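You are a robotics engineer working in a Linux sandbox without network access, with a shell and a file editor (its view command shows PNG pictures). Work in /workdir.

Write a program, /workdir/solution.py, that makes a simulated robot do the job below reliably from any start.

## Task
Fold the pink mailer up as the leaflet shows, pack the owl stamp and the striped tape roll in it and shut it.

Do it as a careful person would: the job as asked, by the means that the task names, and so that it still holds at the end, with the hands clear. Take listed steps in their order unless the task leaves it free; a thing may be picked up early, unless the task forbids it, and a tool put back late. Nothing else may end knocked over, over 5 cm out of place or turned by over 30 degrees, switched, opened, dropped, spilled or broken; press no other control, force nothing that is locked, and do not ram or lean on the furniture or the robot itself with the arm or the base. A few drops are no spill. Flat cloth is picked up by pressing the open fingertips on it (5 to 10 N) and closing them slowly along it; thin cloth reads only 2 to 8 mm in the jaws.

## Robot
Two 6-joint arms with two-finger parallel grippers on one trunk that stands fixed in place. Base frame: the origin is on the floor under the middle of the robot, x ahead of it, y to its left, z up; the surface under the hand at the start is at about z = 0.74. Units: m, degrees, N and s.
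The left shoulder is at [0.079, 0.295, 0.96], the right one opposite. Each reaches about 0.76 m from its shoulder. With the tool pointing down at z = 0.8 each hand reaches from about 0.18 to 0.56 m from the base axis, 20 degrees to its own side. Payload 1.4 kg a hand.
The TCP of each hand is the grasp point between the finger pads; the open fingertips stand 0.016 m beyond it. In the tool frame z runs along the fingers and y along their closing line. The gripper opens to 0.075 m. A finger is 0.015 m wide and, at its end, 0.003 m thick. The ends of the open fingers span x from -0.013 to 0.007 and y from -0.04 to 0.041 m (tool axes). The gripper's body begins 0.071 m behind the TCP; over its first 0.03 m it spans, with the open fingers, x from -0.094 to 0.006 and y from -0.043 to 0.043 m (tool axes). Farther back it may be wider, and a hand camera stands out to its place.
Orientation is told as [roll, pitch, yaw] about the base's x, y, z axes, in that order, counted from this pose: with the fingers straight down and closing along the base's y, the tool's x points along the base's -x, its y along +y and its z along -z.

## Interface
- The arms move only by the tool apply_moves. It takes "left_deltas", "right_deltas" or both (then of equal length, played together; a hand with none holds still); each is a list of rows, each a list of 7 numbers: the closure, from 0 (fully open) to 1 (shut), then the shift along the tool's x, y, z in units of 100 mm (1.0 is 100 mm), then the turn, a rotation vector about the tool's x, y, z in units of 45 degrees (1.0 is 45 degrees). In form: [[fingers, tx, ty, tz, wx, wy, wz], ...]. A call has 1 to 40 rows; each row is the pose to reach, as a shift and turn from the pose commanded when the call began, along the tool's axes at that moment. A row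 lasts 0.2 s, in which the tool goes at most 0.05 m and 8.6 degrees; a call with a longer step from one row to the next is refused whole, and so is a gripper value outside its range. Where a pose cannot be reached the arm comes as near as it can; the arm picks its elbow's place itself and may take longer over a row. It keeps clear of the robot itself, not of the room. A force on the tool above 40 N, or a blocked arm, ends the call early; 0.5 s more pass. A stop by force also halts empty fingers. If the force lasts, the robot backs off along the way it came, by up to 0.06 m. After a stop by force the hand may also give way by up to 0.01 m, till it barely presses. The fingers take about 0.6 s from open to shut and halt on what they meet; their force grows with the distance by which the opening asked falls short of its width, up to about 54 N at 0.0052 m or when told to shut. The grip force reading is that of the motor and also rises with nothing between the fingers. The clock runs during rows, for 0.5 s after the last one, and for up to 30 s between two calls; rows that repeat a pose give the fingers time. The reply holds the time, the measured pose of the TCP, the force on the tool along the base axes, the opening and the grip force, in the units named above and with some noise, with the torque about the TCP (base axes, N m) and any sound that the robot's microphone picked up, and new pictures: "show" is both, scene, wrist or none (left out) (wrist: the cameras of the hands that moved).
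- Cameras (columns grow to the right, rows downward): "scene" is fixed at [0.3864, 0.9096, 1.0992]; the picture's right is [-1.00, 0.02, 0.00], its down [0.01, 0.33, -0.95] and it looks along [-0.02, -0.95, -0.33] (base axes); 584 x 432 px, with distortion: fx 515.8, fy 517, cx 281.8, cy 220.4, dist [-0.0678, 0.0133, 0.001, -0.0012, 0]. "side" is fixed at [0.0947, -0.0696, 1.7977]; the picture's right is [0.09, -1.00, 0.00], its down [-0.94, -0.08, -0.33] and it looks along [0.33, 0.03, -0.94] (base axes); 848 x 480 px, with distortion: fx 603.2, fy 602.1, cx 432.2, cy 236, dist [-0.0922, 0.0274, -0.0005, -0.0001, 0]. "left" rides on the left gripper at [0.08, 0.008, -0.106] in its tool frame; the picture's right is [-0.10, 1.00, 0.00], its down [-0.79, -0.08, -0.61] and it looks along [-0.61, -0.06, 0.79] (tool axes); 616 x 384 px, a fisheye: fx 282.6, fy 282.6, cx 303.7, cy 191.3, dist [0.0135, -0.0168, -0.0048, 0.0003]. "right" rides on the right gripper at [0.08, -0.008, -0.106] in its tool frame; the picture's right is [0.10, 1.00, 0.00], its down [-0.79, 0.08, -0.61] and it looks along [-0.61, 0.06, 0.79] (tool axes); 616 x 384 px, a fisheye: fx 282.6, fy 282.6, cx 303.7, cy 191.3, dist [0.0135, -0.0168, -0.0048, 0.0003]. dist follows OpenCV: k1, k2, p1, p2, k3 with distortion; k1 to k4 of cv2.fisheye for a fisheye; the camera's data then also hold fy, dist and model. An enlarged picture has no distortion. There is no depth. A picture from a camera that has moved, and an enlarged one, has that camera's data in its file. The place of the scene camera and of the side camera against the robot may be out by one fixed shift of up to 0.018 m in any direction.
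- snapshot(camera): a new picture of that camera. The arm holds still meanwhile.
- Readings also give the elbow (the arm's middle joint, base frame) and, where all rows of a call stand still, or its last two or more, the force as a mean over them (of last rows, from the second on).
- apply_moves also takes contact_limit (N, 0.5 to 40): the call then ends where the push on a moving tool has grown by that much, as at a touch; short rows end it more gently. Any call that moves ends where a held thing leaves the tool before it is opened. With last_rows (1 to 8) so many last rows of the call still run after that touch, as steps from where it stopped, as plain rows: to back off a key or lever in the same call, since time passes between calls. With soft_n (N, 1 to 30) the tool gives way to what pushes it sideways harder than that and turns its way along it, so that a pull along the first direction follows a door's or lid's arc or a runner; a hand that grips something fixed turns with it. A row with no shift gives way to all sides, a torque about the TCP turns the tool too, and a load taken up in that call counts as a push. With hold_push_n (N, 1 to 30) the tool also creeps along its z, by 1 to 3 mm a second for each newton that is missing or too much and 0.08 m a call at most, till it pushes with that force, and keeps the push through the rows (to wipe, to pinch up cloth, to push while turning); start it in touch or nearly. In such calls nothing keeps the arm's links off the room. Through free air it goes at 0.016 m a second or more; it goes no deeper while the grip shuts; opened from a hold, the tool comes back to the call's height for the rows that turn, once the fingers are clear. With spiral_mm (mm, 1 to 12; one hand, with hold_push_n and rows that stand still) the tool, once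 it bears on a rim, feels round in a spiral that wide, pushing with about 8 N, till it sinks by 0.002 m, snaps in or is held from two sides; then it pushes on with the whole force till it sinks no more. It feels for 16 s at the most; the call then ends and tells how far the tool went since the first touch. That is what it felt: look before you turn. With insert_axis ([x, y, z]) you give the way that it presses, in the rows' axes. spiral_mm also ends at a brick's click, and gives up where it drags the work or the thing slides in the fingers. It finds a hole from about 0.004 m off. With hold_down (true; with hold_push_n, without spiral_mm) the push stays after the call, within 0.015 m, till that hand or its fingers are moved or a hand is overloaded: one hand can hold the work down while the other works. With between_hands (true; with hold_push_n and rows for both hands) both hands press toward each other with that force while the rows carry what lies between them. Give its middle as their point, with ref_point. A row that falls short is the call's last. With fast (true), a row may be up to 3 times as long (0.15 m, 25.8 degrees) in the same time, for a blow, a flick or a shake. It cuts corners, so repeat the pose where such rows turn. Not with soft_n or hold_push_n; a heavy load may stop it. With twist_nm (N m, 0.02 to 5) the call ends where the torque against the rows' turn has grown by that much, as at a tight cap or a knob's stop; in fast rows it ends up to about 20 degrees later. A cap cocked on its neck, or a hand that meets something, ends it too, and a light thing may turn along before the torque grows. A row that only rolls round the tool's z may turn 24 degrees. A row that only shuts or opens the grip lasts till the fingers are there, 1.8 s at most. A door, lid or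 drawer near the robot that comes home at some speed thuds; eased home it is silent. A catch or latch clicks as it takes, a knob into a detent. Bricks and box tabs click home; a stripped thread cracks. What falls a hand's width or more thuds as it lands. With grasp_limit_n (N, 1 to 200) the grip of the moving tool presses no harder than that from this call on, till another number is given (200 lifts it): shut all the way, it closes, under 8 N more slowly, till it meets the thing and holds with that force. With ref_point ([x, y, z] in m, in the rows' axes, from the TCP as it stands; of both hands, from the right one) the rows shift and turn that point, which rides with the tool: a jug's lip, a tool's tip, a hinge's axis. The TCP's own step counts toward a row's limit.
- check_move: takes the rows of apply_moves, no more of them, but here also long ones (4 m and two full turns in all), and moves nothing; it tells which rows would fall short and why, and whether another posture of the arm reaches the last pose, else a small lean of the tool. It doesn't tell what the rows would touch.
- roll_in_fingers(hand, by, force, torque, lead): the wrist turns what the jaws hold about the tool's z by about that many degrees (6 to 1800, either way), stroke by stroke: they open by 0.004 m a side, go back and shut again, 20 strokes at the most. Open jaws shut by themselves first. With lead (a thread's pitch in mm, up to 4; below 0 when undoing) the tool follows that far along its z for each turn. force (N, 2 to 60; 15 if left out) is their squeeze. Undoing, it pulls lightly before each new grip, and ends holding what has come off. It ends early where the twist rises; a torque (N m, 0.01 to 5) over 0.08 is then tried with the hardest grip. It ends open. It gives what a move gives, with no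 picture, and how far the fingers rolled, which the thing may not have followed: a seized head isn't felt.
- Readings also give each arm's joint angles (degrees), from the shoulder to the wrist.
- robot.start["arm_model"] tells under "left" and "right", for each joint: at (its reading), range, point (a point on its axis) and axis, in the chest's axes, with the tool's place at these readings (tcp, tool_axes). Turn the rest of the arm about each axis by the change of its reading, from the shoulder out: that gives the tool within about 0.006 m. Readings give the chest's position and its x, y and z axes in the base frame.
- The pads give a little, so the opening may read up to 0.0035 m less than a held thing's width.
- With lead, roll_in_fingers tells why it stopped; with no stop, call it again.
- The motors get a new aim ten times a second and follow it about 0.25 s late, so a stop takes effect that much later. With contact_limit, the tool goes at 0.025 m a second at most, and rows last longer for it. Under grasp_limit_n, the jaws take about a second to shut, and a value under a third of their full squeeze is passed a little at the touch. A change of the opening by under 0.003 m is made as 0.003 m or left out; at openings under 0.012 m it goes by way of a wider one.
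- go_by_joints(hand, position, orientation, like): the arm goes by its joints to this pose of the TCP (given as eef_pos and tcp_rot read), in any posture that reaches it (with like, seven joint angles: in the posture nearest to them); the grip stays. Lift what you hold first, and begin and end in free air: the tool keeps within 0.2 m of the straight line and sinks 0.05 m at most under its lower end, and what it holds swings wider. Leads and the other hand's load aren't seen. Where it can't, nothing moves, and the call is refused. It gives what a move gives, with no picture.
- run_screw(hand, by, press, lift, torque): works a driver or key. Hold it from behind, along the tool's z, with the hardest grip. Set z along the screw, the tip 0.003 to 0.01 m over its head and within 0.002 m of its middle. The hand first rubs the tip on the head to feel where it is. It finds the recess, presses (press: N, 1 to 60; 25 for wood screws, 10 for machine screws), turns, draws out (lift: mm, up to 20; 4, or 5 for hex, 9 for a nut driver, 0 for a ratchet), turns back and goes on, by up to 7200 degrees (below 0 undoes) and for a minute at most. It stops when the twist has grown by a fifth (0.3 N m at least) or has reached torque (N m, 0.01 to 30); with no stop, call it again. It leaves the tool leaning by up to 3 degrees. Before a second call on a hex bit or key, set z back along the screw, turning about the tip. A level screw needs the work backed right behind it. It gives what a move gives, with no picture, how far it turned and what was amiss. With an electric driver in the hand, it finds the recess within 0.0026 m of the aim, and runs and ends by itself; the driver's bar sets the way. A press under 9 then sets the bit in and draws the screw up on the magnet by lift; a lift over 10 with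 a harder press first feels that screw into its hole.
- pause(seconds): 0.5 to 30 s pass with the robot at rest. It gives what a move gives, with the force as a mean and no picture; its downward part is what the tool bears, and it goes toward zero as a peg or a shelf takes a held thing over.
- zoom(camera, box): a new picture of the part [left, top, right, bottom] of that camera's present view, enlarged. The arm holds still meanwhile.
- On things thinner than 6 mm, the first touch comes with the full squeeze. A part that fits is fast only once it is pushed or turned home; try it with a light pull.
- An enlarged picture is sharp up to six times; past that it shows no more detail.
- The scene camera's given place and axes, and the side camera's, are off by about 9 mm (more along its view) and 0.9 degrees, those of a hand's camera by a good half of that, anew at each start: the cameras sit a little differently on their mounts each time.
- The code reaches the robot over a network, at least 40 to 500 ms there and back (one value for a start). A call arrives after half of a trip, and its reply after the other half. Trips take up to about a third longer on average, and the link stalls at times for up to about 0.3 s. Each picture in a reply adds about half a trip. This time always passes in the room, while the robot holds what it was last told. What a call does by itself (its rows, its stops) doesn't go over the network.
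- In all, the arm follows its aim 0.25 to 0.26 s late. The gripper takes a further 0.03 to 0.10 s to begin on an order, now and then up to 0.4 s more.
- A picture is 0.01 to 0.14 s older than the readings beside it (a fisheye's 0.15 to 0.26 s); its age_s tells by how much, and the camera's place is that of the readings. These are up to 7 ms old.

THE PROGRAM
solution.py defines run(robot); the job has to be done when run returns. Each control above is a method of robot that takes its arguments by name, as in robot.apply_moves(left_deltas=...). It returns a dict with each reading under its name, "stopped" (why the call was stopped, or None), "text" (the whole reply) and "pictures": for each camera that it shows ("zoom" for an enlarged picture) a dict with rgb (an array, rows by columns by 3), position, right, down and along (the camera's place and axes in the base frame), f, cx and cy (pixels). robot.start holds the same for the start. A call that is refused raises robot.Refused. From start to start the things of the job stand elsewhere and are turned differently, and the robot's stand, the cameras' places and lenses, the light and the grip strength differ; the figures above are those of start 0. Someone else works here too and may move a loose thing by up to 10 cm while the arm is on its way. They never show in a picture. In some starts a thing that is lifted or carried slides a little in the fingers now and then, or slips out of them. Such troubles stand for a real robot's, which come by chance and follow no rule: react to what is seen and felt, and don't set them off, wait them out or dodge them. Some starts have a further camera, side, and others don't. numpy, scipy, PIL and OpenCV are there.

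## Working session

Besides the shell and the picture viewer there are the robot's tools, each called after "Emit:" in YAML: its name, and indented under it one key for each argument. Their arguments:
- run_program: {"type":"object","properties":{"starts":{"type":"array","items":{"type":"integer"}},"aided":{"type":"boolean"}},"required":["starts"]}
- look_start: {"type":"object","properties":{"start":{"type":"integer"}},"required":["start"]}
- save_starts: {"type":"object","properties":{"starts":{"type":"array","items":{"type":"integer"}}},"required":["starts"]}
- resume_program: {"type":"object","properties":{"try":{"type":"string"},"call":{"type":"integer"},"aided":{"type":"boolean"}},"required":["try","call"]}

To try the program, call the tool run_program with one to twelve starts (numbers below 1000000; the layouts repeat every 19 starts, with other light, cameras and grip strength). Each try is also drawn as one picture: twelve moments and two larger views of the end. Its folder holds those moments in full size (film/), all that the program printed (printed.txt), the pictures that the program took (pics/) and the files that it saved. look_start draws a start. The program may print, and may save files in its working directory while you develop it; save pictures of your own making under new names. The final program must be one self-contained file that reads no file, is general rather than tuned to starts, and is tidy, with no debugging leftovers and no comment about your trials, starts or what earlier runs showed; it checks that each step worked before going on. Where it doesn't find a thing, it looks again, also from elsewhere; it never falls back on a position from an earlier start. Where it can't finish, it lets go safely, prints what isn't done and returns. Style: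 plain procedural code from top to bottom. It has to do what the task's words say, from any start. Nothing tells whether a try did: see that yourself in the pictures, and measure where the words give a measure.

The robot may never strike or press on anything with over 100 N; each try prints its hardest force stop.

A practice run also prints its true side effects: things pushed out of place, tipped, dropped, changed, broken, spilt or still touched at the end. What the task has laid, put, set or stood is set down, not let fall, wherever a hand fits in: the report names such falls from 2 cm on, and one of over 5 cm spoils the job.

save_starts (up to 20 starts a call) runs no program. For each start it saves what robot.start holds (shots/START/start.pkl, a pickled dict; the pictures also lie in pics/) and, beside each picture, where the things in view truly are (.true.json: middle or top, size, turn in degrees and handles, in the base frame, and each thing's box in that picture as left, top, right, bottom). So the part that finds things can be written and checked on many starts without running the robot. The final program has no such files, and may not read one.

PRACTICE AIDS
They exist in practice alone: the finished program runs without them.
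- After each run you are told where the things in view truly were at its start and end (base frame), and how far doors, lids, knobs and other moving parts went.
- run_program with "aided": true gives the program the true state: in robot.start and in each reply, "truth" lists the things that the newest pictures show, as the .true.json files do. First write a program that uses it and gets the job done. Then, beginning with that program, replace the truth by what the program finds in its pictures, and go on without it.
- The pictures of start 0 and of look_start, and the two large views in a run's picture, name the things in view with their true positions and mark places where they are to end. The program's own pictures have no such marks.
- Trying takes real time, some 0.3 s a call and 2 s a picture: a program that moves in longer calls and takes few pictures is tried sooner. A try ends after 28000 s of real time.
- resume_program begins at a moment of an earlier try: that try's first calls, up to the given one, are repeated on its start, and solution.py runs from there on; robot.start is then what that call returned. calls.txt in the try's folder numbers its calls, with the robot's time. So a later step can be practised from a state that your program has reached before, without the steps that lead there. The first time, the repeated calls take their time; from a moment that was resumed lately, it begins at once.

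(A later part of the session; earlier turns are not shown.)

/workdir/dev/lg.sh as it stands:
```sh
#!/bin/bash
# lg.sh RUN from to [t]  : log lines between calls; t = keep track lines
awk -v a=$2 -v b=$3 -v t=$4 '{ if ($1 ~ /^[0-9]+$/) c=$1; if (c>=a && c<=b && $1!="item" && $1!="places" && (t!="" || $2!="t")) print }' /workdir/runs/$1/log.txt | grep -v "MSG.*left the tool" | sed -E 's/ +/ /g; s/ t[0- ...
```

```bash
cd /workdir/dev; for r in 64 68; do echo "--- $r"; f=../runs/059_start$r/log.txt; a=$(grep "MARK fold the tuck" $f | tail -1 | cut -d' ' -f1); W=150 ./lg.sh 059_start$r $((a-1)) 999 t | sed -E 's/ (l|r)(f|b)e=[0-9.]+//g; s/ g[0-9]+//; s/ box [0-9]+,[0-9]+,-[0-9]+,0//' | grep -v "tray\|MARK end" | awk 'NR<=26 || !/ t \[/'; done | cut -c1-140
```

```text
--- 64
cameras ['scene']
5 see sc1.00/1.00 l0.99/0.99 r0.97/0.97 e[-1 2 0]
5 == MARK survey cpu4
 go left room 22/22 cost 0 [13 58 70 55 92 51] flip_ways right back ear 0.078 1 0
7 see l0.96/0.96 e[-3 1 -0]
13 press l[78 78.6 1.4] F[1.2 0.2 -17.1] o59.6 l[137.6 78.4 -1.9] F[1.2 0.2 -17.1] o59.6 g0
14 grip l[81 78.7 0.7] F[1 0.2 -16.8] o50.2
15 turn l[77.5 81.2 -2.7] F[-1 -0.1 -13] o42.5
20 see l0.85/0.87 sc0.99/0.99 r0.95/0.95 e[-4 1 -0] rbe:18/18.1 [67]
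20 == MARK lift the back ears cpu5
 go left room 23/23 cost 1 [-13 24 132 13 91 25] flip_ways left back ear 0.078 -1 -10
22 see l0.98/0.98 e[-4 2 -0]
28 press l[-78.3 79.2 0.7] F[-1 0.5 -16.5] o59.2 l[-138 79.4 -2] F[-1 0.5 -16.5] o59.2 g0
29 grip l[-82.6 79.3 0.5] F[-0.8 0.6 -16.8] o49.7
30 turn l[-81.1 77.9 -2.4] F[0.6 0.5 -13.4] o42.9
35 see l0.89/0.92 sc0.91/0.92 r0.97/0.97 e[-3 3 -0] lbe:14/16.9 [67]
35 == MARK lift the back ears cpu6
 go left room 91/49 cost 0 [-5 36 112 33 90 33] press_ways [-0.05 0.083 0] [1 0 0] 0.6 1 0 17
37 see l0.95/0.95 e[-4 3 -0]
40 hold l[-50.9 83.9 0.4] F[0.3 -0.1 -16.8] o30.4
 go right room 49/49 cost 18 [34 80 43 30 57 86] sweep_ways right back ear 0.078 35 -30 0 165
42 see r1.00/1.00 e[-4 1 -0]
47 t [130 77 14] r[129.5 76.3 13.7] F[0.3 -0.2 0.2] o0.0
48 t [128 77 20] r[130.5 77.9 23.1] F[-0.9 0.8 -0.5] o0.0
49 t [125 77 25] r[128.8 78.6 23.5] F[-1.4 0.7 -0.1] o0.0
50 t [122 77 31] r[123.9 79 29.4] F[-1.5 -0 0.3] o0.0
71 see r0.99/0.99 sc1.00/1.00 l0.95/0.91 e[-4 0 -0] rbe:97/97.3 [35]
71 == MARK fold the back ears cpu8
 move [0.344 0.212 -52.195] -> [0.277 0.163 -86.991] room 34 cost 12/11 n182 from None
 go left room 82/82 cost 0 [8 43 93 39 85 46] carry_ways right back ear 0.078 1 0
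78 see l0.94/0.94 e[-5 1 -0]
86 carried l[113.3 -65 27] F[-0.2 -1.1 -4.1] o2.2 bw=0.5
91 see l0.92/0.93 sc1.00/1.00 r0.95/0.94 e[-5 1 -0]
 go right room 34/34 cost 1 [55 72 40 60 84 -37] press_ways [0.05 0.083 0] [0 1 0] 0.6 1 10 17
94 see r0.90/0.90 e[-5 2 -0]
98 hold r[51 79.8 -0.1] F[-0.8 0.2 -17] o30.1
 go left room 64/34 cost 11 [-24 51 104 45 49 1] sweep_ways left back ear 0.078 45 0 60 165
100 see l0.96/0.96 e[-6 3 -0]
127 see l0.97/0.97 sc0.98/0.98 r0.91/0.92 e[-6 3 0] lbe:92/90.9 [66]
127 == MARK fold the back ears cpu20
 go left room 28/28 cost 2 [-12 35 125 40 90 -10] flip_ways left inner wall -0.028 -1 20
130 see l0.95/0.95 e[-6 3 -0]
136 press l[-148.9 -25 1.4] F[-1.3 -0.4 -17.1] o74.4 l[-223.8 -25.8 -0.8] F[-1.3 -0.4 -17.1] o74.4 g0
137 grip l[-151.6 -25.3 1.4] F[-1.1 -0.4 -17.1] o66.0 lwt=0.8
138 turn l[-150.9 -26.1 -2.4] F[1.2 1.3 -12.8] o56.3 lwt=2.4 liw=43.3
143 see l0.88/0.95 sc0.98/0.98 r0.98/0.96 e[-5 3 -0] liw:14/16.7 [98] lwt=-0.5 liw=16.7
143 == MARK lift the front and side flaps cpu21 liw=16.7
 go left room 18/18 cost 2 [47 59 76 61 77 49] flip_ways right inner wall -0.028 1 -20
145 see l0.96/0.96 e[-5 4 -0]
151 press l[148.2 -24.7 0.2] F[1.9 -0.9 -17.3] o74.4 l[223.1 -26.9 -2.4] F[1.9 -0.9 -17.3] o74.4 g0
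152 grip l[152 -25.3 0.1] F[1.7 -0.7 -17.1] o65.8 rwt=0.9 riw=-0.5
153 turn l[152.4 -24.8 -3.3] F[-1.6 1 -12.4] o56.3 rwt=2.7 riw=42.5
158 see l0.87/0.97 sc1.00/0.99 r0.90/0.92 e[-5 3 0] riw:14/16 [120] rwt=-0.8 riw=16
158 == MARK lift the front and side flaps cpu22 liw=16.7 riw=16
 move [0.279 0.165 -86.973] -> [0.338 0.205 -54.407] room 32 cost 1/0 n98 from None
 go left room 84/84 cost 0 [9 30 115 36 93 12] carry_ways left back ear 0.078 -1 0
164 see l0.88/0.88 e[-5 3 0]
169 carried l[-148.7 83.4 27.3] F[-0.7 -0 -0.5] o2.2
174 see l0.90/0.89 sc0.99/0.99 r0.97/0.97 e[-7 3 0]
 go left room 33/33 cost 1 [40 27 127 15 90 -15] flip_ways front wall 0.045 1 10
176 see l0.97/0.97 e[-7 3 0]
182 press l[46.4 -46.2 1.3] F[0.7 -0.8 -17.6] o74.8 l[46.7 -121.2 -0.6] F[0.7 -0.8 -17.6] o74.8 g0
183 grip l[46.2 -47.6 1.1] F[0.7 -0.8 -17.5] o66.4
184 turn l[46.1 -44.8 -4.2] F[0.2 0.4 -12.8] o55.4
189 see l0.71/0.84 sc0.96/0.97 r0.93/0.94 e[-6 3 0] fw:-0/0.2 [214]
189 == MARK lift the front and side flaps cpu28 liw=16.7 riw=15.9
 go left room 33/33 cost 4 [40 27 127 15 90 -15] flip_ways front wall 0.045 1 10
191 see l0.93/0.93 e[-6 3 0]
197 press l[45.6 -46 0.9] F[0.7 -0.8 -17.8] o74.1 l[46 -121 -1.2] F[0.7 -0.8 -17.8] o74.1 g0
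198 grip l[45.6 -48.8 0.7] F[0.6 -0.8 -17.8] o63.1
199 turn l[44.8 -47.2 -2.7] F[0.1 0.2 -13.4] o59.0 fw=44.2
204 see l?0.13/0.67 sc0.97/0.97 r0.92/0.94 e[-7 3 0] fw:16/16.8 [156] fw=16.8
204 == MARK lift the front and side flaps cpu29 fw=16.8 liw=16.7 riw=15.9
 move [0.337 0.2 -54.765] -> [0.379 0.175 -38.409] room 20 cost 0/0 n54 from 43 cost 17
 go left room 84/84 cost 0 [-6 29 117 35 92 29] carry_ways left back ear 0.078 -1 0
210 see l0.85/0.86 e[-7 3 0]
214 carried l[-57.3 71.1 28.2] F[0.3 -0.1 -0.9] o2.2
219 see l0.90/0.89 sc0.98/0.98 r0.97/0.97 e[-7 2 0]
 go left room 19/19 cost 0 [-15 56 86 67 68 30] raise_ways left back ear 0.076 -1 36 88 87
221 see l0.96/0.96 e[-7 2 0]
225 clamped l[-83.9 77.6 27.5] F[0 -0.8 -1.1] o2.2
226 raised [-86 29 27] l[-84.2 25.4 26.8] F[0 3.4 -11.8] o2.2 bw=85.9
227 waited l[-84.3 25.7 26.6] F[-0.2 3 -11.3] o2.2
228 down l[-83.6 51 36.3] F[0 -0 -1.2] o2.2 bw=48.2
233 see l0.98/0.92 sc0.98/0.99 r0.96/0.95 e[-7 3 0] bw:45/45 lbe:92/87.9 [235 66] bw=45
233 == MARK crease the back wall cpu35 fw=16.8 bw=45 liw=16.6 riw=15.9
 go left room 67/18 cost 3 [22 26 130 15 119 71] press_ways [-0.04 0.032 0] [1 0 0] 0.6 1 30 17
235 see l0.76/0.76 e[-7 3 0] lbe:92/87.9
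238 hold l[-42.3 29.5 1.2] F[0.2 1.3 -17.5] o30.1
 go right room 30/18 cost 11 [44 41 131 -37 85 85] sweep_ways front wall 0.045 45 0 -90 134
240 see r0.96/0.97 e[-7 4 0] lbe:92/87.8
260 hard r[40.7 -14.7 20.5] F[-1.3 13 -16.4] o0.0 l[-43 36.4 3.9] F[0.2 0.8 -16.8] o30.1 g0 fw=147.8 bw=44 lfe=-29.7 rfe=-29.7
261 waited r[40.9 -13 20.6] F[-1 12 -15.6] o0.0 lfe=-31.3 rfe=-31.3
266 see r0.94/0.94 sc0.97/0.97 l0.78/0.76 e[-7 5 0] fw:89/88.3 lfe:-16/-15.9 lbe:92/87.8 rfe:-15/-15.9 [126 31 34] fw=88.3 lfe=-15.9
266 == MARK fold the front wall up cpu38 fw=88.3 bw=44 lfe=-15.9 liw=16.4 rfe=-15.9 riw=15.9
 move [0.384 0.181 -35.964] -> [0.431 0.162 -56.969] room 28 cost 4/0 n12 from None
 go left room 75/75 cost 0 [29 28 115 38 91 -7] carry_ways front wall -0.04 1 0
273 see l0.94/0.94 e[-7 5 0] lbe:91/87.8
278 carried l[-8.4 -25.6 40.1] F[0.2 0.3 -2.1] o2.4 bw=42.8
283 see l0.89/0.89 sc0.97/0.98 r0.89/0.86 e[-7 5 0] lbe:93/87.8
 go left room 33/28 cost 4 [20 14 138 2 74 -34] clamp_ways front wall -0.04 1 -30 12 80.5
285 see l0.92/0.92 e[-6 5 0] lbe:92/87.8
288 hold l[-43.6 -62 37.2] F[0.8 -1.4 -13.5] o2.6 fw=81.3
291 see l0.95/0.95 sc0.94/0.94 r0.91/0.90 e[-8 4 0] lbe:93/87.8
 go right room 35/28 cost 0 [30 50 81 50 45 -95] curl_ways right front ear -0.086 0.033 1 45
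293 see r0.87/0.87 e[-8 4 -0] lbe:93/87.8
314 pinched r[59.4 -50.7 35] F[-0.1 -1.3 0.9] o5.1 l[-42.1 -57.5 39.2] F[0.8 -1.5 -13.5] o2.6 g53
319 see r0.92/0.92 sc0.97/0.97 l0.89/0.89 e[-6 3 1] lbe:92/87.8 rfe:91/91.5 [54] fw=87.4
319 == MARK fold the front ears in cpu55 fw=87.4 bw=42.4 lfe=-15.8 liw=16.4 riw=15.8
 move [0.428 0.158 -56.456] -> [0.388 0.167 -121.797] room 21 cost 4/0 n169 from 9 cost 8
 go left room 63/63 cost 0 [33 42 90 47 92 -23] carry_ways front wall 0.02 1 0
326 see l0.96/0.96 e[-6 3 1] lbe:93/87.8
331 carried l[-68.8 -66.2 40.2] F[-0 -0 -1.3] o2.4 bw=40.3
336 see l0.89/0.89 sc0.96/0.97 r0.85/0.84 e[-7 2 0] lbe:93/87.8
 go right room 21/21 cost 4 [61 48 82 20 94 1] clamp_ways front wall 0.04 -1 30 12 80.5
339 see r0.66/0.66 e[-7 2 0] lbe:93/87.8
342 hold r[42.2 -63.3 37.8] F[-0.9 -1.4 -12.8] o2.4 fw=80.7
345 see r0.72/0.65 sc0.94/0.94 l0.96/0.95 e[-8 4 0] fw:85/80.7 lbe:93/87.8
 go left room 43/21 cost 0 [-20 48 95 60 70 33] curl_ways left front ear -0.086 0.033 -1 30
347 see l0.89/0.89 e[-8 4 0] fw:85/80.5 lbe:93/87.8
366 pinched l[-59.9 -45.7 34.1] F[1.4 -0.1 -0.3] o4.8 r[41.7 -55.5 39.9] F[-0.9 -1.7 -12.8] o2.6 g53 fw=81.5
371 see l0.86/0.85 sc0.92/0.92 r0.74/0.76 e[-6 2 1] lfe:92/91.9 lbe:92/87.7 [38] fw=86.1
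371 == MARK fold the front ears in cpu65 fw=86.1 bw=40.3 liw=16.4 riw=15.8
 go right room 22/22 cost 2 [44 45 83 37 98 69] raise_ways right back ear 0.093 -1 28 76 88
374 see r0.75/0.75 e[-6 2 1] lbe:92/87.7
377 clamped r[90.2 68.7 45.4] F[-0.3 -0.1 -0.8] o2.0 box 397,164,-124,2
378 raised [91 30 44] r[92.7 28.6 42.6] F[1 0.7 -9.3] o2.0 bw=86.1
381 see r0.97/0.90 sc0.98/0.95 l0.99/0.83 e[-6 2 0] fw:90/86.1 bw:86/86.1 lbe:92/87.7 [227]
 go left room 41/22 cost 4 [-19 61 70 53 49 -46] side_ways left -0.014 -1 -30 30
383 see l0.96/0.96 e[-6 2 0] fw:90/86.1 lbe:92/87.7
415 scrape [-64 -14 14].2 l[-64.1 -12.6 15.8] F[-0.4 0.9 -2.9] o26.4 g1 low=90.3 lwt=85.7 liw=78.3
416 scrape [-69 -14 13].4 l[-67.9 -12.3 16.3] F[-0.6 1.5 -3.5] o21.1 g3 lwt=77.5 liw=90.3
418 scrape [-75 -14 13].2 l[-73.7 -11 17.2] F[-1 1.6 -4.2] o15.0 g4 lwt=70.4 liw=103.3
420 scrape [-81 -14 13].9 l[-79.7 -10.4 16.5] F[-0.6 0.7 -2.9] o10.3 g1 low=89.7 lwt=79.9 liw=100.4
 MSG 422 ['heard: click']
423 slide 9.8 4.3 l[-83.2 -14.4 16] F[-0.3 1 -5.2] o9.9 g2 lwt=82.7 liw=97.6
427 see l0.87/0.86 sc0.92/0.94 e[-6 3 -0] liw=96.9
 go left room 64/22 cost 0 [2 31 101 47 90 60] press_ways [-0.083 -0.025 0.064] [0 1 0] 0.75 1 0 15
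430 see l0.72/0.72 e[-5 3 -0] lwt:88/82.4 liw:92/96.9
434 hold l[-84.2 -26.4 63.2] F[-0.2 0.2 -13.9] o18.9 lwt=91.1 liw=88.3
440 see r0.79/0.82 sc0.92/0.93 l0.75/0.74 e[-5 2 0] lwt:88/91.1 liw:92/88.3 rfe:93/84.7 bw=87.3
440 == MARK lock the sides cpu69 fw=88.6 bw=87.3 low=89.5 lwt=91.1 liw=88.3 riw=15.7
 move [0.388 0.165 -123.941] -> [0.417 0.22 -85.38] room 23 cost 12/5 n187 from None
 go left room 59/59 cost 0 [33 19 128 31 90 -91] carry_ways front wall 0.02 1 0
448 see l0.88/0.88 e[-5 2 0] lwt:88/91.1 liw:92/88.3 rfe:93/84.7
452 carried l[-12.5 -35 43.8] F[-0.1 -0.2 -0.1] o2.6 box 422,215,-86,1
457 see l0.99/0.99 sc0.92/0.90 r0.92/0.91 e[-6 2 -0] lwt:88/91 liw:92/88.3 rfe:91/84.7
 go left room 27/24 cost 7 [1 26 160 -65 94 2] clamp_ways left outer wall 0.02 -1 60 10
459 see l0.91/0.91 e[-6 2 -0] lwt:88/91 liw:92/88.3 rfe:91/84.7
461 hold l[-87.4 15 38.3] F[-0.1 2.9 -11.9] o8.8 liw=89.5
464 see l0.90/0.89 sc0.93/0.92 r0.89/0.90 e[-7 1 -1] fw:92/88.6 lwt:88/91 rfe:90/84.7
 go right room 24/24 cost 6 [35 38 122 -21 84 42] side_ways right -0.014 1 30 30
466 see r0.85/0.85 e[-7 2 -1] fw:92/88.6 lwt:88/91 rfe:90/84.7
499 scrape [64 -14 14].5 r[60.5 -10.3 21.3] F[0.1 0.1 -2.2] o27.1 g4 rwt=95.1 riw=65.2
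500 scrape [69 -14 13].0 r[63.7 -10.4 22.2] F[-0.2 0.6 -2.3] o21.6 g7 low=89.7 rwt=81.7 riw=84.1
502 scrape [75 -14 13].1 r[68.7 -9.3 23.2] F[-0.1 0.4 -2.5] o15.2 g4 row=89.4 rwt=72.7 riw=100.3
503 scrape [81 -14 13].9 r[73.2 -6.5 24.7] F[-0.3 0.2 -2.7] o10.8 g4 rwt=69.5 riw=108.5
504 slide 9.8 4.1 r[78.6 -7.2 23.1] F[-0.1 0.3 -5.4] o10.8 g4
505 slide 9.8 7.0 r[77.9 -8 20] F[-0 0.4 -7.7] o10.8 g4 row=89.9
506 slide 9.8 10.1 r[78.5 -11.1 10.4] F[0.4 0.1 -8.4] o11.0 g6
 MSG 510 ['heard: click']
510 slide 9.4 4.3 r[79.1 -11.7 13.1] F[-0.2 1.1 -4.4] o9.7 g1 rwt=81.3 riw=99
514 see r0.81/0.80 sc0.91/0.90 e[-7 2 -0] lwt:88/91.3 riw=98.2
 go right room 5/24 cost 3 [57 60 51 50 114 49] press_ways [0.083 -0.025 0.064] [1 0 0] 1.0 1 30 15
517 see r0.83/0.83 e[-7 2 -0] lwt:88/91.3 rwt:88/81.1 riw:92/98.2 bw=89.2
519 hold r[84.9 -28.5 61.9] F[0.2 0.4 -13.8] o0.0 rwt=92.4 riw=87
524 see l0.91/0.91 sc0.94/0.91 r0.91/0.91 e[-7 3 -0] liw:92/88.7 rwt:88/92.4 riw:92/87 liw=88.7
524 == MARK lock the sides cpu99 fw=88.7 bw=89.3 low=89.6 lwt=90.7 liw=88.7 row=89.6 rwt=92.4 ri
 move [0.411 0.225 -87.392] -> [0.352 0.166 -112.955] room 25 cost 7/0 n217 from 2 cost 14
 go left room 68/68 cost 0 [15 23 122 35 90 -72] carry_ways front wall -0.04 1 0
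535 see l0.93/0.93 e[-7 3 -0] liw:92/88.7 rwt:88/92.4 riw:92/87 fw=89.3
541 carried l[0.5 -89.5 39.9] F[-0.8 -0.8 -0.6] o2.4 box 362,161,-113,1
546 see l0.82/0.82 sc0.90/0.88 r0.65/0.65 e[-6 2 0] liw:92/88.7 rwt:88/92.3 riw:92/87.1
 go right room 23/23 cost 2 [28 30 120 15 88 -7] pick_ways owl stamp 180 -15
552 down r[261.9 118.5 15.4] F[-0.2 0.2 -1.3] o61.8
553 gripped r[262.6 118.7 14.1] F[-0.1 -0 -0.3] o41.6
 go right room 23/23 cost 7 [59 62 60 43 93 -9] put_ways owl stamp 0.028 0 1 -15 5
556 see r0.67/0.59 e[-6 2 0] rwt:88/92.3 riw:92/87.1
558 above r[27.9 -6 98.3] F[-0.3 -0.1 0.8] o41.6
561 set r[30 -0.3 19.3] F[-1.2 0.6 -5.8] o41.6
562 opened r[30.7 -0.4 20.6] F[-1.6 0.7 -6.4] o48.4
566 see r0.78/0.57 sc0.88/0.89 l0.91/0.88 e[-6 2 0] fw:92/89.2 rwt:88/92.1 riw:92/87.3
569 see l0.97/0.98 e[-8 3 -0] rwt:88/92.1 riw:92/87.3
569 == MARK pack the stamp and the tape cpu109 fw=89.2 bw=89.5 low=89.6 lwt=90.5 liw=88.9 row=8
 go right room 34/27 cost 3 [35 40 105 21 116 59] pick_ways tape roll 220 -30
 go right room 29/27 cost 3 [37 42 100 26 118 66] pick_ways tape roll 340 -30
580 down r[193.3 172.4 13.8] F[-0.1 0.4 -1.2] o68.0
581 gripped r[194.3 172.7 12.5] F[-0.1 0.2 -0.5] o46.9
 go right room 27/27 cost 14 [59 61 65 23 91 -9] put_ways tape roll -0.028 0 1 -30 5
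584 see r0.69/0.69 e[-8 2 -0] rwt:88/92.1 riw:92/87.3
586 above r[-28.6 -4.6 99.6] F[-0.5 0.3 -0.7] o46.9
589 set r[-28.2 -0.7 17.6] F[-1.6 0.5 -5.2] o46.9
 MSG 590 ["right hand out of reach, approached as far as the arm can: row 1 (row 1: the arm can't take that pose from thi"]
591 opened r[-31.6 0.5 20.7] F[-1.4 0.5 -5.4] o53.9
595 see r0.66/0.63 sc0.91/0.89 l0.96/0.95 e[-6 2 -1] rwt:88/92 riw:92/87.4
600 see l0.99/0.99 e[-6 1 -1] rwt:88/92 riw:92/87.4 l=-1.1
600 == MARK pack the stamp and the tape cpu115 fw=89.2 bw=89.5 l=-1.1 low=89.6 lwt=90.4 liw=89 
 move [0.346 0.161 -111.591] -> [0.38 0.131 -87.982] room 33 cost 4/0 n3 from 2 cost 2
 go left room 72/72 cost 0 [28 14 135 30 90 -84] carry_ways front wall -0.04 1 0
606 see l0.78/0.78 e[-7 1 -0] rwt:88/92 riw:92/87.4
613 carried l[-2.6 -22.1 40.4] F[-1.1 1.6 -3.7] o2.4
618 see l0.93/0.92 sc0.91/0.87 r0.94/0.95 e[-5 0 -0] rwt:88/91.9 riw:92/87.4
 go left room 32/32 cost 4 [5 24 92 61 60 98] clamp_ways tuck flap 0 1 30 2 180
620 see l0.93/0.93 e[-5 0 -0] rwt:88/91.9 riw:92/87.4
623 hold l[-0.5 57.3 197.2] F[0.7 0.1 -2.6] o2.2
626 see l0.94/0.91 sc0.73/0.73 r0.85/0.86 e[-6 1 0] rwt:88/91.9 riw:92/87.4
 go right room 51/32 cost 0 [23 43 83 23 36 -52] curl_ways right lid wing 0.174 0.038 1 60
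628 see r?0.09/0.18 e[-6 1 0] rwt:88/91.9 riw:92/87.4
630 see sc0.74/0.74 l0.93/0.93 e[-6 1 0] rwt:88/91.9 riw:92/87.4
647 pinched r[44.1 51.7 122.6] F[-1.7 1.8 -2.3] o6.4 l[0.4 57.2 196.6] F[0.5 -0.1 -2.5] o2.2 g53 box 386,133,-88,1 l=-0 rlw=172
652 see r0.71/0.64 sc0.80/0.80 l0.90/0.88 e[-6 2 -1] rwt:88/91.9 riw:92/87.5 rlw:92/92.9 [57] l=-0.7 rlw=92.9
652 == MARK fold the lid wings cpu122 fw=89.5 bw=89.6 low=89.6 lwt=90.3 liw=89 row=89.6 rwt=91.9
 go right room 55/37 cost 5 [38 42 61 47 55 -44] clamp_ways tuck flap 0.04 1 -45 2 180
655 see r0.95/0.95 e[-6 2 -1] rwt:88/91.9 riw:92/87.5
658 hold r[41.4 54.7 197.6] F[0.3 0 -1.3] o2.0 l=0.4
661 see r0.67/0.62 sc0.92/0.90 l0.94/0.94 e[-6 3 0] rwt:88/91.9 riw:92/87.5
 go left room 37/37 cost 0 [-11 40 84 62 61 79] curl_ways left lid wing 0.174 0.038 -1 30
663 see l?0.06/0.39 e[-6 3 0] rwt:88/91.8 riw:92/87.5
665 see sc0.89/0.90 r0.66/0.63 e[-6 3 0] rwt:88/91.8 riw:92/87.5
683 pinched l[-44 50.4 125.2] F[2.1 1.7 -2.1] o5.5 r[43.9 53.9 199.7] F[-0.2 0.4 -1.6] o2.2 g53 l=0.7 tf=-0.4 llw=172
688 see l0.98/0.97 sc0.88/0.89 r0.86/0.50 e[-7 5 0] llw:97/92.4 rwt:87/91.7 riw:92/87.5 [60] l=-0.1 llw=92.4
688 == MARK fold the lid wings cpu124 fw=89.6 bw=90.3 low=89.6 lwt=90.1 liw=89.2 llw=92.4 row=89
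 go right room 58/58 cost 10 [39 40 64 45 56 -44] bend_ways 0.04 1 -45 60
691 see r?0.52/0.52 e[-7 5 0] llw:97/92.4 rwt:87/91.7 riw:92/87.7
693 see sc0.91/0.92 l0.93/0.93 e[-7 5 0] llw:97/92.4 rwt:87/91.7 riw:92/87.7
697 turned r[41.7 50.5 157.7] F[-0.7 1.8 -5] o2.2 box 388,130,-87,2 l=6.8 tf=54.6
Trying again to fold the tuck flap: the right hand is held up
698 TROUBLE
704 see l?0.34/0.89 r0.94/0.82 sc?0.90/0.72 e[-5 1 -0] l:7/6.6 tf:66/24.9 llw:97/92.3 rwt:87/91.5 riw:92/87.9 [101 39] l=6.6 tf=24.9
 go left room 20/20 cost 3 [13 34 86 72 59 95] close_ways 0.015 1 -30 0.045
706 see l?0.32/0.34 e[-5 1 -0] tf:66/24.9 llw:97/92.3 rwt:87/91.5 riw:92/87.9
708 see sc0.71/0.72 r0.83/0.83 e[-5 2 -0] tf:66/24.9 llw:97/92.3 rwt:87/91.5 riw:92/87.9
Trying again to shut the lid: the left hand is held up
717 TROUBLE box 344,114,-99,10
724 see l0.98/0.94 r0.79/0.86 sc0.91/0.80 e[-5 3 0] l:1/-1.3 tf:98/31.8 llw:97/92.2 rwt:87/91.3 riw:92/88.1 [190 65] l=-1.3 tf=31.8
 go right room 34/34 cost 3 [44 50 51 62 62 -31] close_ways 0.015 1 30 0.045
727 see r?0.24/0.05 e[-5 3 0] tf:98/37.2 llw:97/92.2 rwt:87/91.3 riw:92/88.1 l=3.3 tf=37.2
729 see sc?0.81/0.79 l0.91/0.96 e[-5 3 0] tf:98/37.2 llw:96/92.2 rwt:87/91.3 riw:92/88.1
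751 pressed r[16.2 -5.6 68.4] F[-1.1 -0.5 -11.3] o57.6 l=82.9 tf=96.1
755 see r?0.32/0.22 sc0.67/0.85 l0.95/0.97 e[-5 3 -0] l:77/76.5 tf:90/100.5 llw:96/92.2 rwt:87/91 riw:92/88.4 [278] l=76.5 tf=100.5
755 == MARK shut the lid cpu130 fw=89.4 bw=91.1 l=76.5 tf=100.5 low=89.6 lwt=89.5 liw=89.6 llw=92.2
 go left room 63/63 cost 0 [44 14 126 31 96 -55] close_ways -0.015 -1 0 0.045
758 see l0.91/0.91 e[-5 3 -0] tf:90/100.5 llw:95/92.2 rwt:87/91 riw:92/88.4
778 pressed l[-13.5 -7.5 61] F[-0.1 -1 -7.2] o52.8 l=91.4 tf=88.2
782 see l0.96/0.98 sc0.85/0.86 r0.88/0.93 e[-6 3 -0] l:86/91.4 rwt:87/91 riw:92/88.4 [297]
782 == MARK shut the lid cpu132 fw=89.2 bw=91.2 l=91.4 tf=88.2 low=89.6 lwt=89.5 liw=89.9 llw=92.2
END cpu132 ['shut the lid'] troubles 2
--- 68
740 see l0.89/0.68 sc0.83/0.79 si0.90/0.89 r0.89/0.83 e[-3 -5 -1] l:21/22 tf:87/27.5 rwt:88/91.2 [248 104] l=22
740 == MARK fold the tuck flap cpu104 fw=89.7 bw=91.2 l=22 tf=27.5 low=89.6 lwt=85.2 liw=94.1 llw=94.5 rb
 go left room 35/35 cost 3 [7 30 98 64 59 94] close_ways 0 1 -30 0.045
743 see l?0.47/0.34 e[1 -4 -2] l:21/25.7 tf:87/26.4 rwt:88/91.2 bw=90.7 l=25.7 tf=26.4
746 see sc0.62/0.78 si?0.91/0.64 r0.86/0.87 e[-3 -6 -1] fw:93/89.7 tf:87/26.4 rwt:88/91.2
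751 t [0 -28 141] l[0.1 -27.7 144.1] F[1 1 -3.2] o70.2 l=42.3 tf=31.2
752 t [0 -29 133] l[-0.7 -31.7 130.9] F[0.6 1.5 -3.8] o61.4 l=50.5 tf=30.7
753 t [0 -29 133] l[-0.1 -32.2 127.8] F[-0.6 1.7 -2.9] o61.4 l=52.3 tf=29.5
754 t [0 -25 127] l[-2.1 -25.3 123.6] F[-0.1 1.6 -3.1] o51.7 l=55.1 tf=28.9
755 t [0 -20 122] l[-2.6 -20 117.6] F[-0.1 1.5 -2.4] o45.8 l=58.7 tf=28.1
756 t [0 -14 119] l[-2.7 -16.5 114.8] F[0 1.8 -2.3] o39.1 l=60.6
757 t [0 -14 119] l[-1.9 -14.9 115.9] F[-0 1.6 -1.8] o38.9 l=60.1
758 t [0 -22 109] l[-0.9 -19.7 107.4] F[-0.2 1.2 -1.7] o38.9 l=65.6
759 t [0 -28 98] l[-1.2 -24 97.9] F[-0 0.4 -1.5] o38.9 bw=91.2 l=70.8
760 t [0 -34 87] l[-2.5 -36.6 84.9] F[0.8 0.5 -2] o41.6 l=76.5
761 t [0 -39 76] l[-1.9 -41.8 74.2] F[0.9 0.6 -1.7] o44.6 l=81.2
762 t [0 -43 69] l[-0.8 -45.5 69] F[2.2 1.3 -3.1] o44.6 l=82.8
763 t [0 -45 69] l[0.3 -46.1 66.4] F[0.1 -0 -0.7] o44.6 l=83.8
764 t [0 -3 78] l[-2 -4.4 75.7] F[0.4 -0.6 -1.5] o55.4 l=81.9
765 t [0 -4 73] l[-1.2 -4.9 72.3] F[0.9 -0.3 -1.4] o55.4 l=84.5 tf=27.6
766 t [0 -5 69] l[0.9 -3.2 69.4] F[0.2 -0.3 -1.2] o55.4 l=86.8 tf=26.5
767 t [0 -5 66] l[0.9 -2.9 69.4] F[1.3 0 -3] o55.4 tf=25.9
768 pressed l[-0.4 -4.4 66.5] F[0.5 -1.1 -10] o55.4 tf=21.8
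773 see l?0.21/0.23 sc?0.74/0.80 si?0.65/0.68 r0.82/0.86 e[-2 -6 -1] fw:94/89.9 l:89/58.3 tf:85/23.6 lwt:88/84.9 liw:91/94.4 rwt:88/91 [242]
773 == MARK shut the lid cpu107 fw=89.9 bw=91.2 l=58.3 tf=23.6 low=89.6 lwt=84.9 liw=94.4 llw=94.4
END cpu107 ['shut the lid'] troubles 1
```

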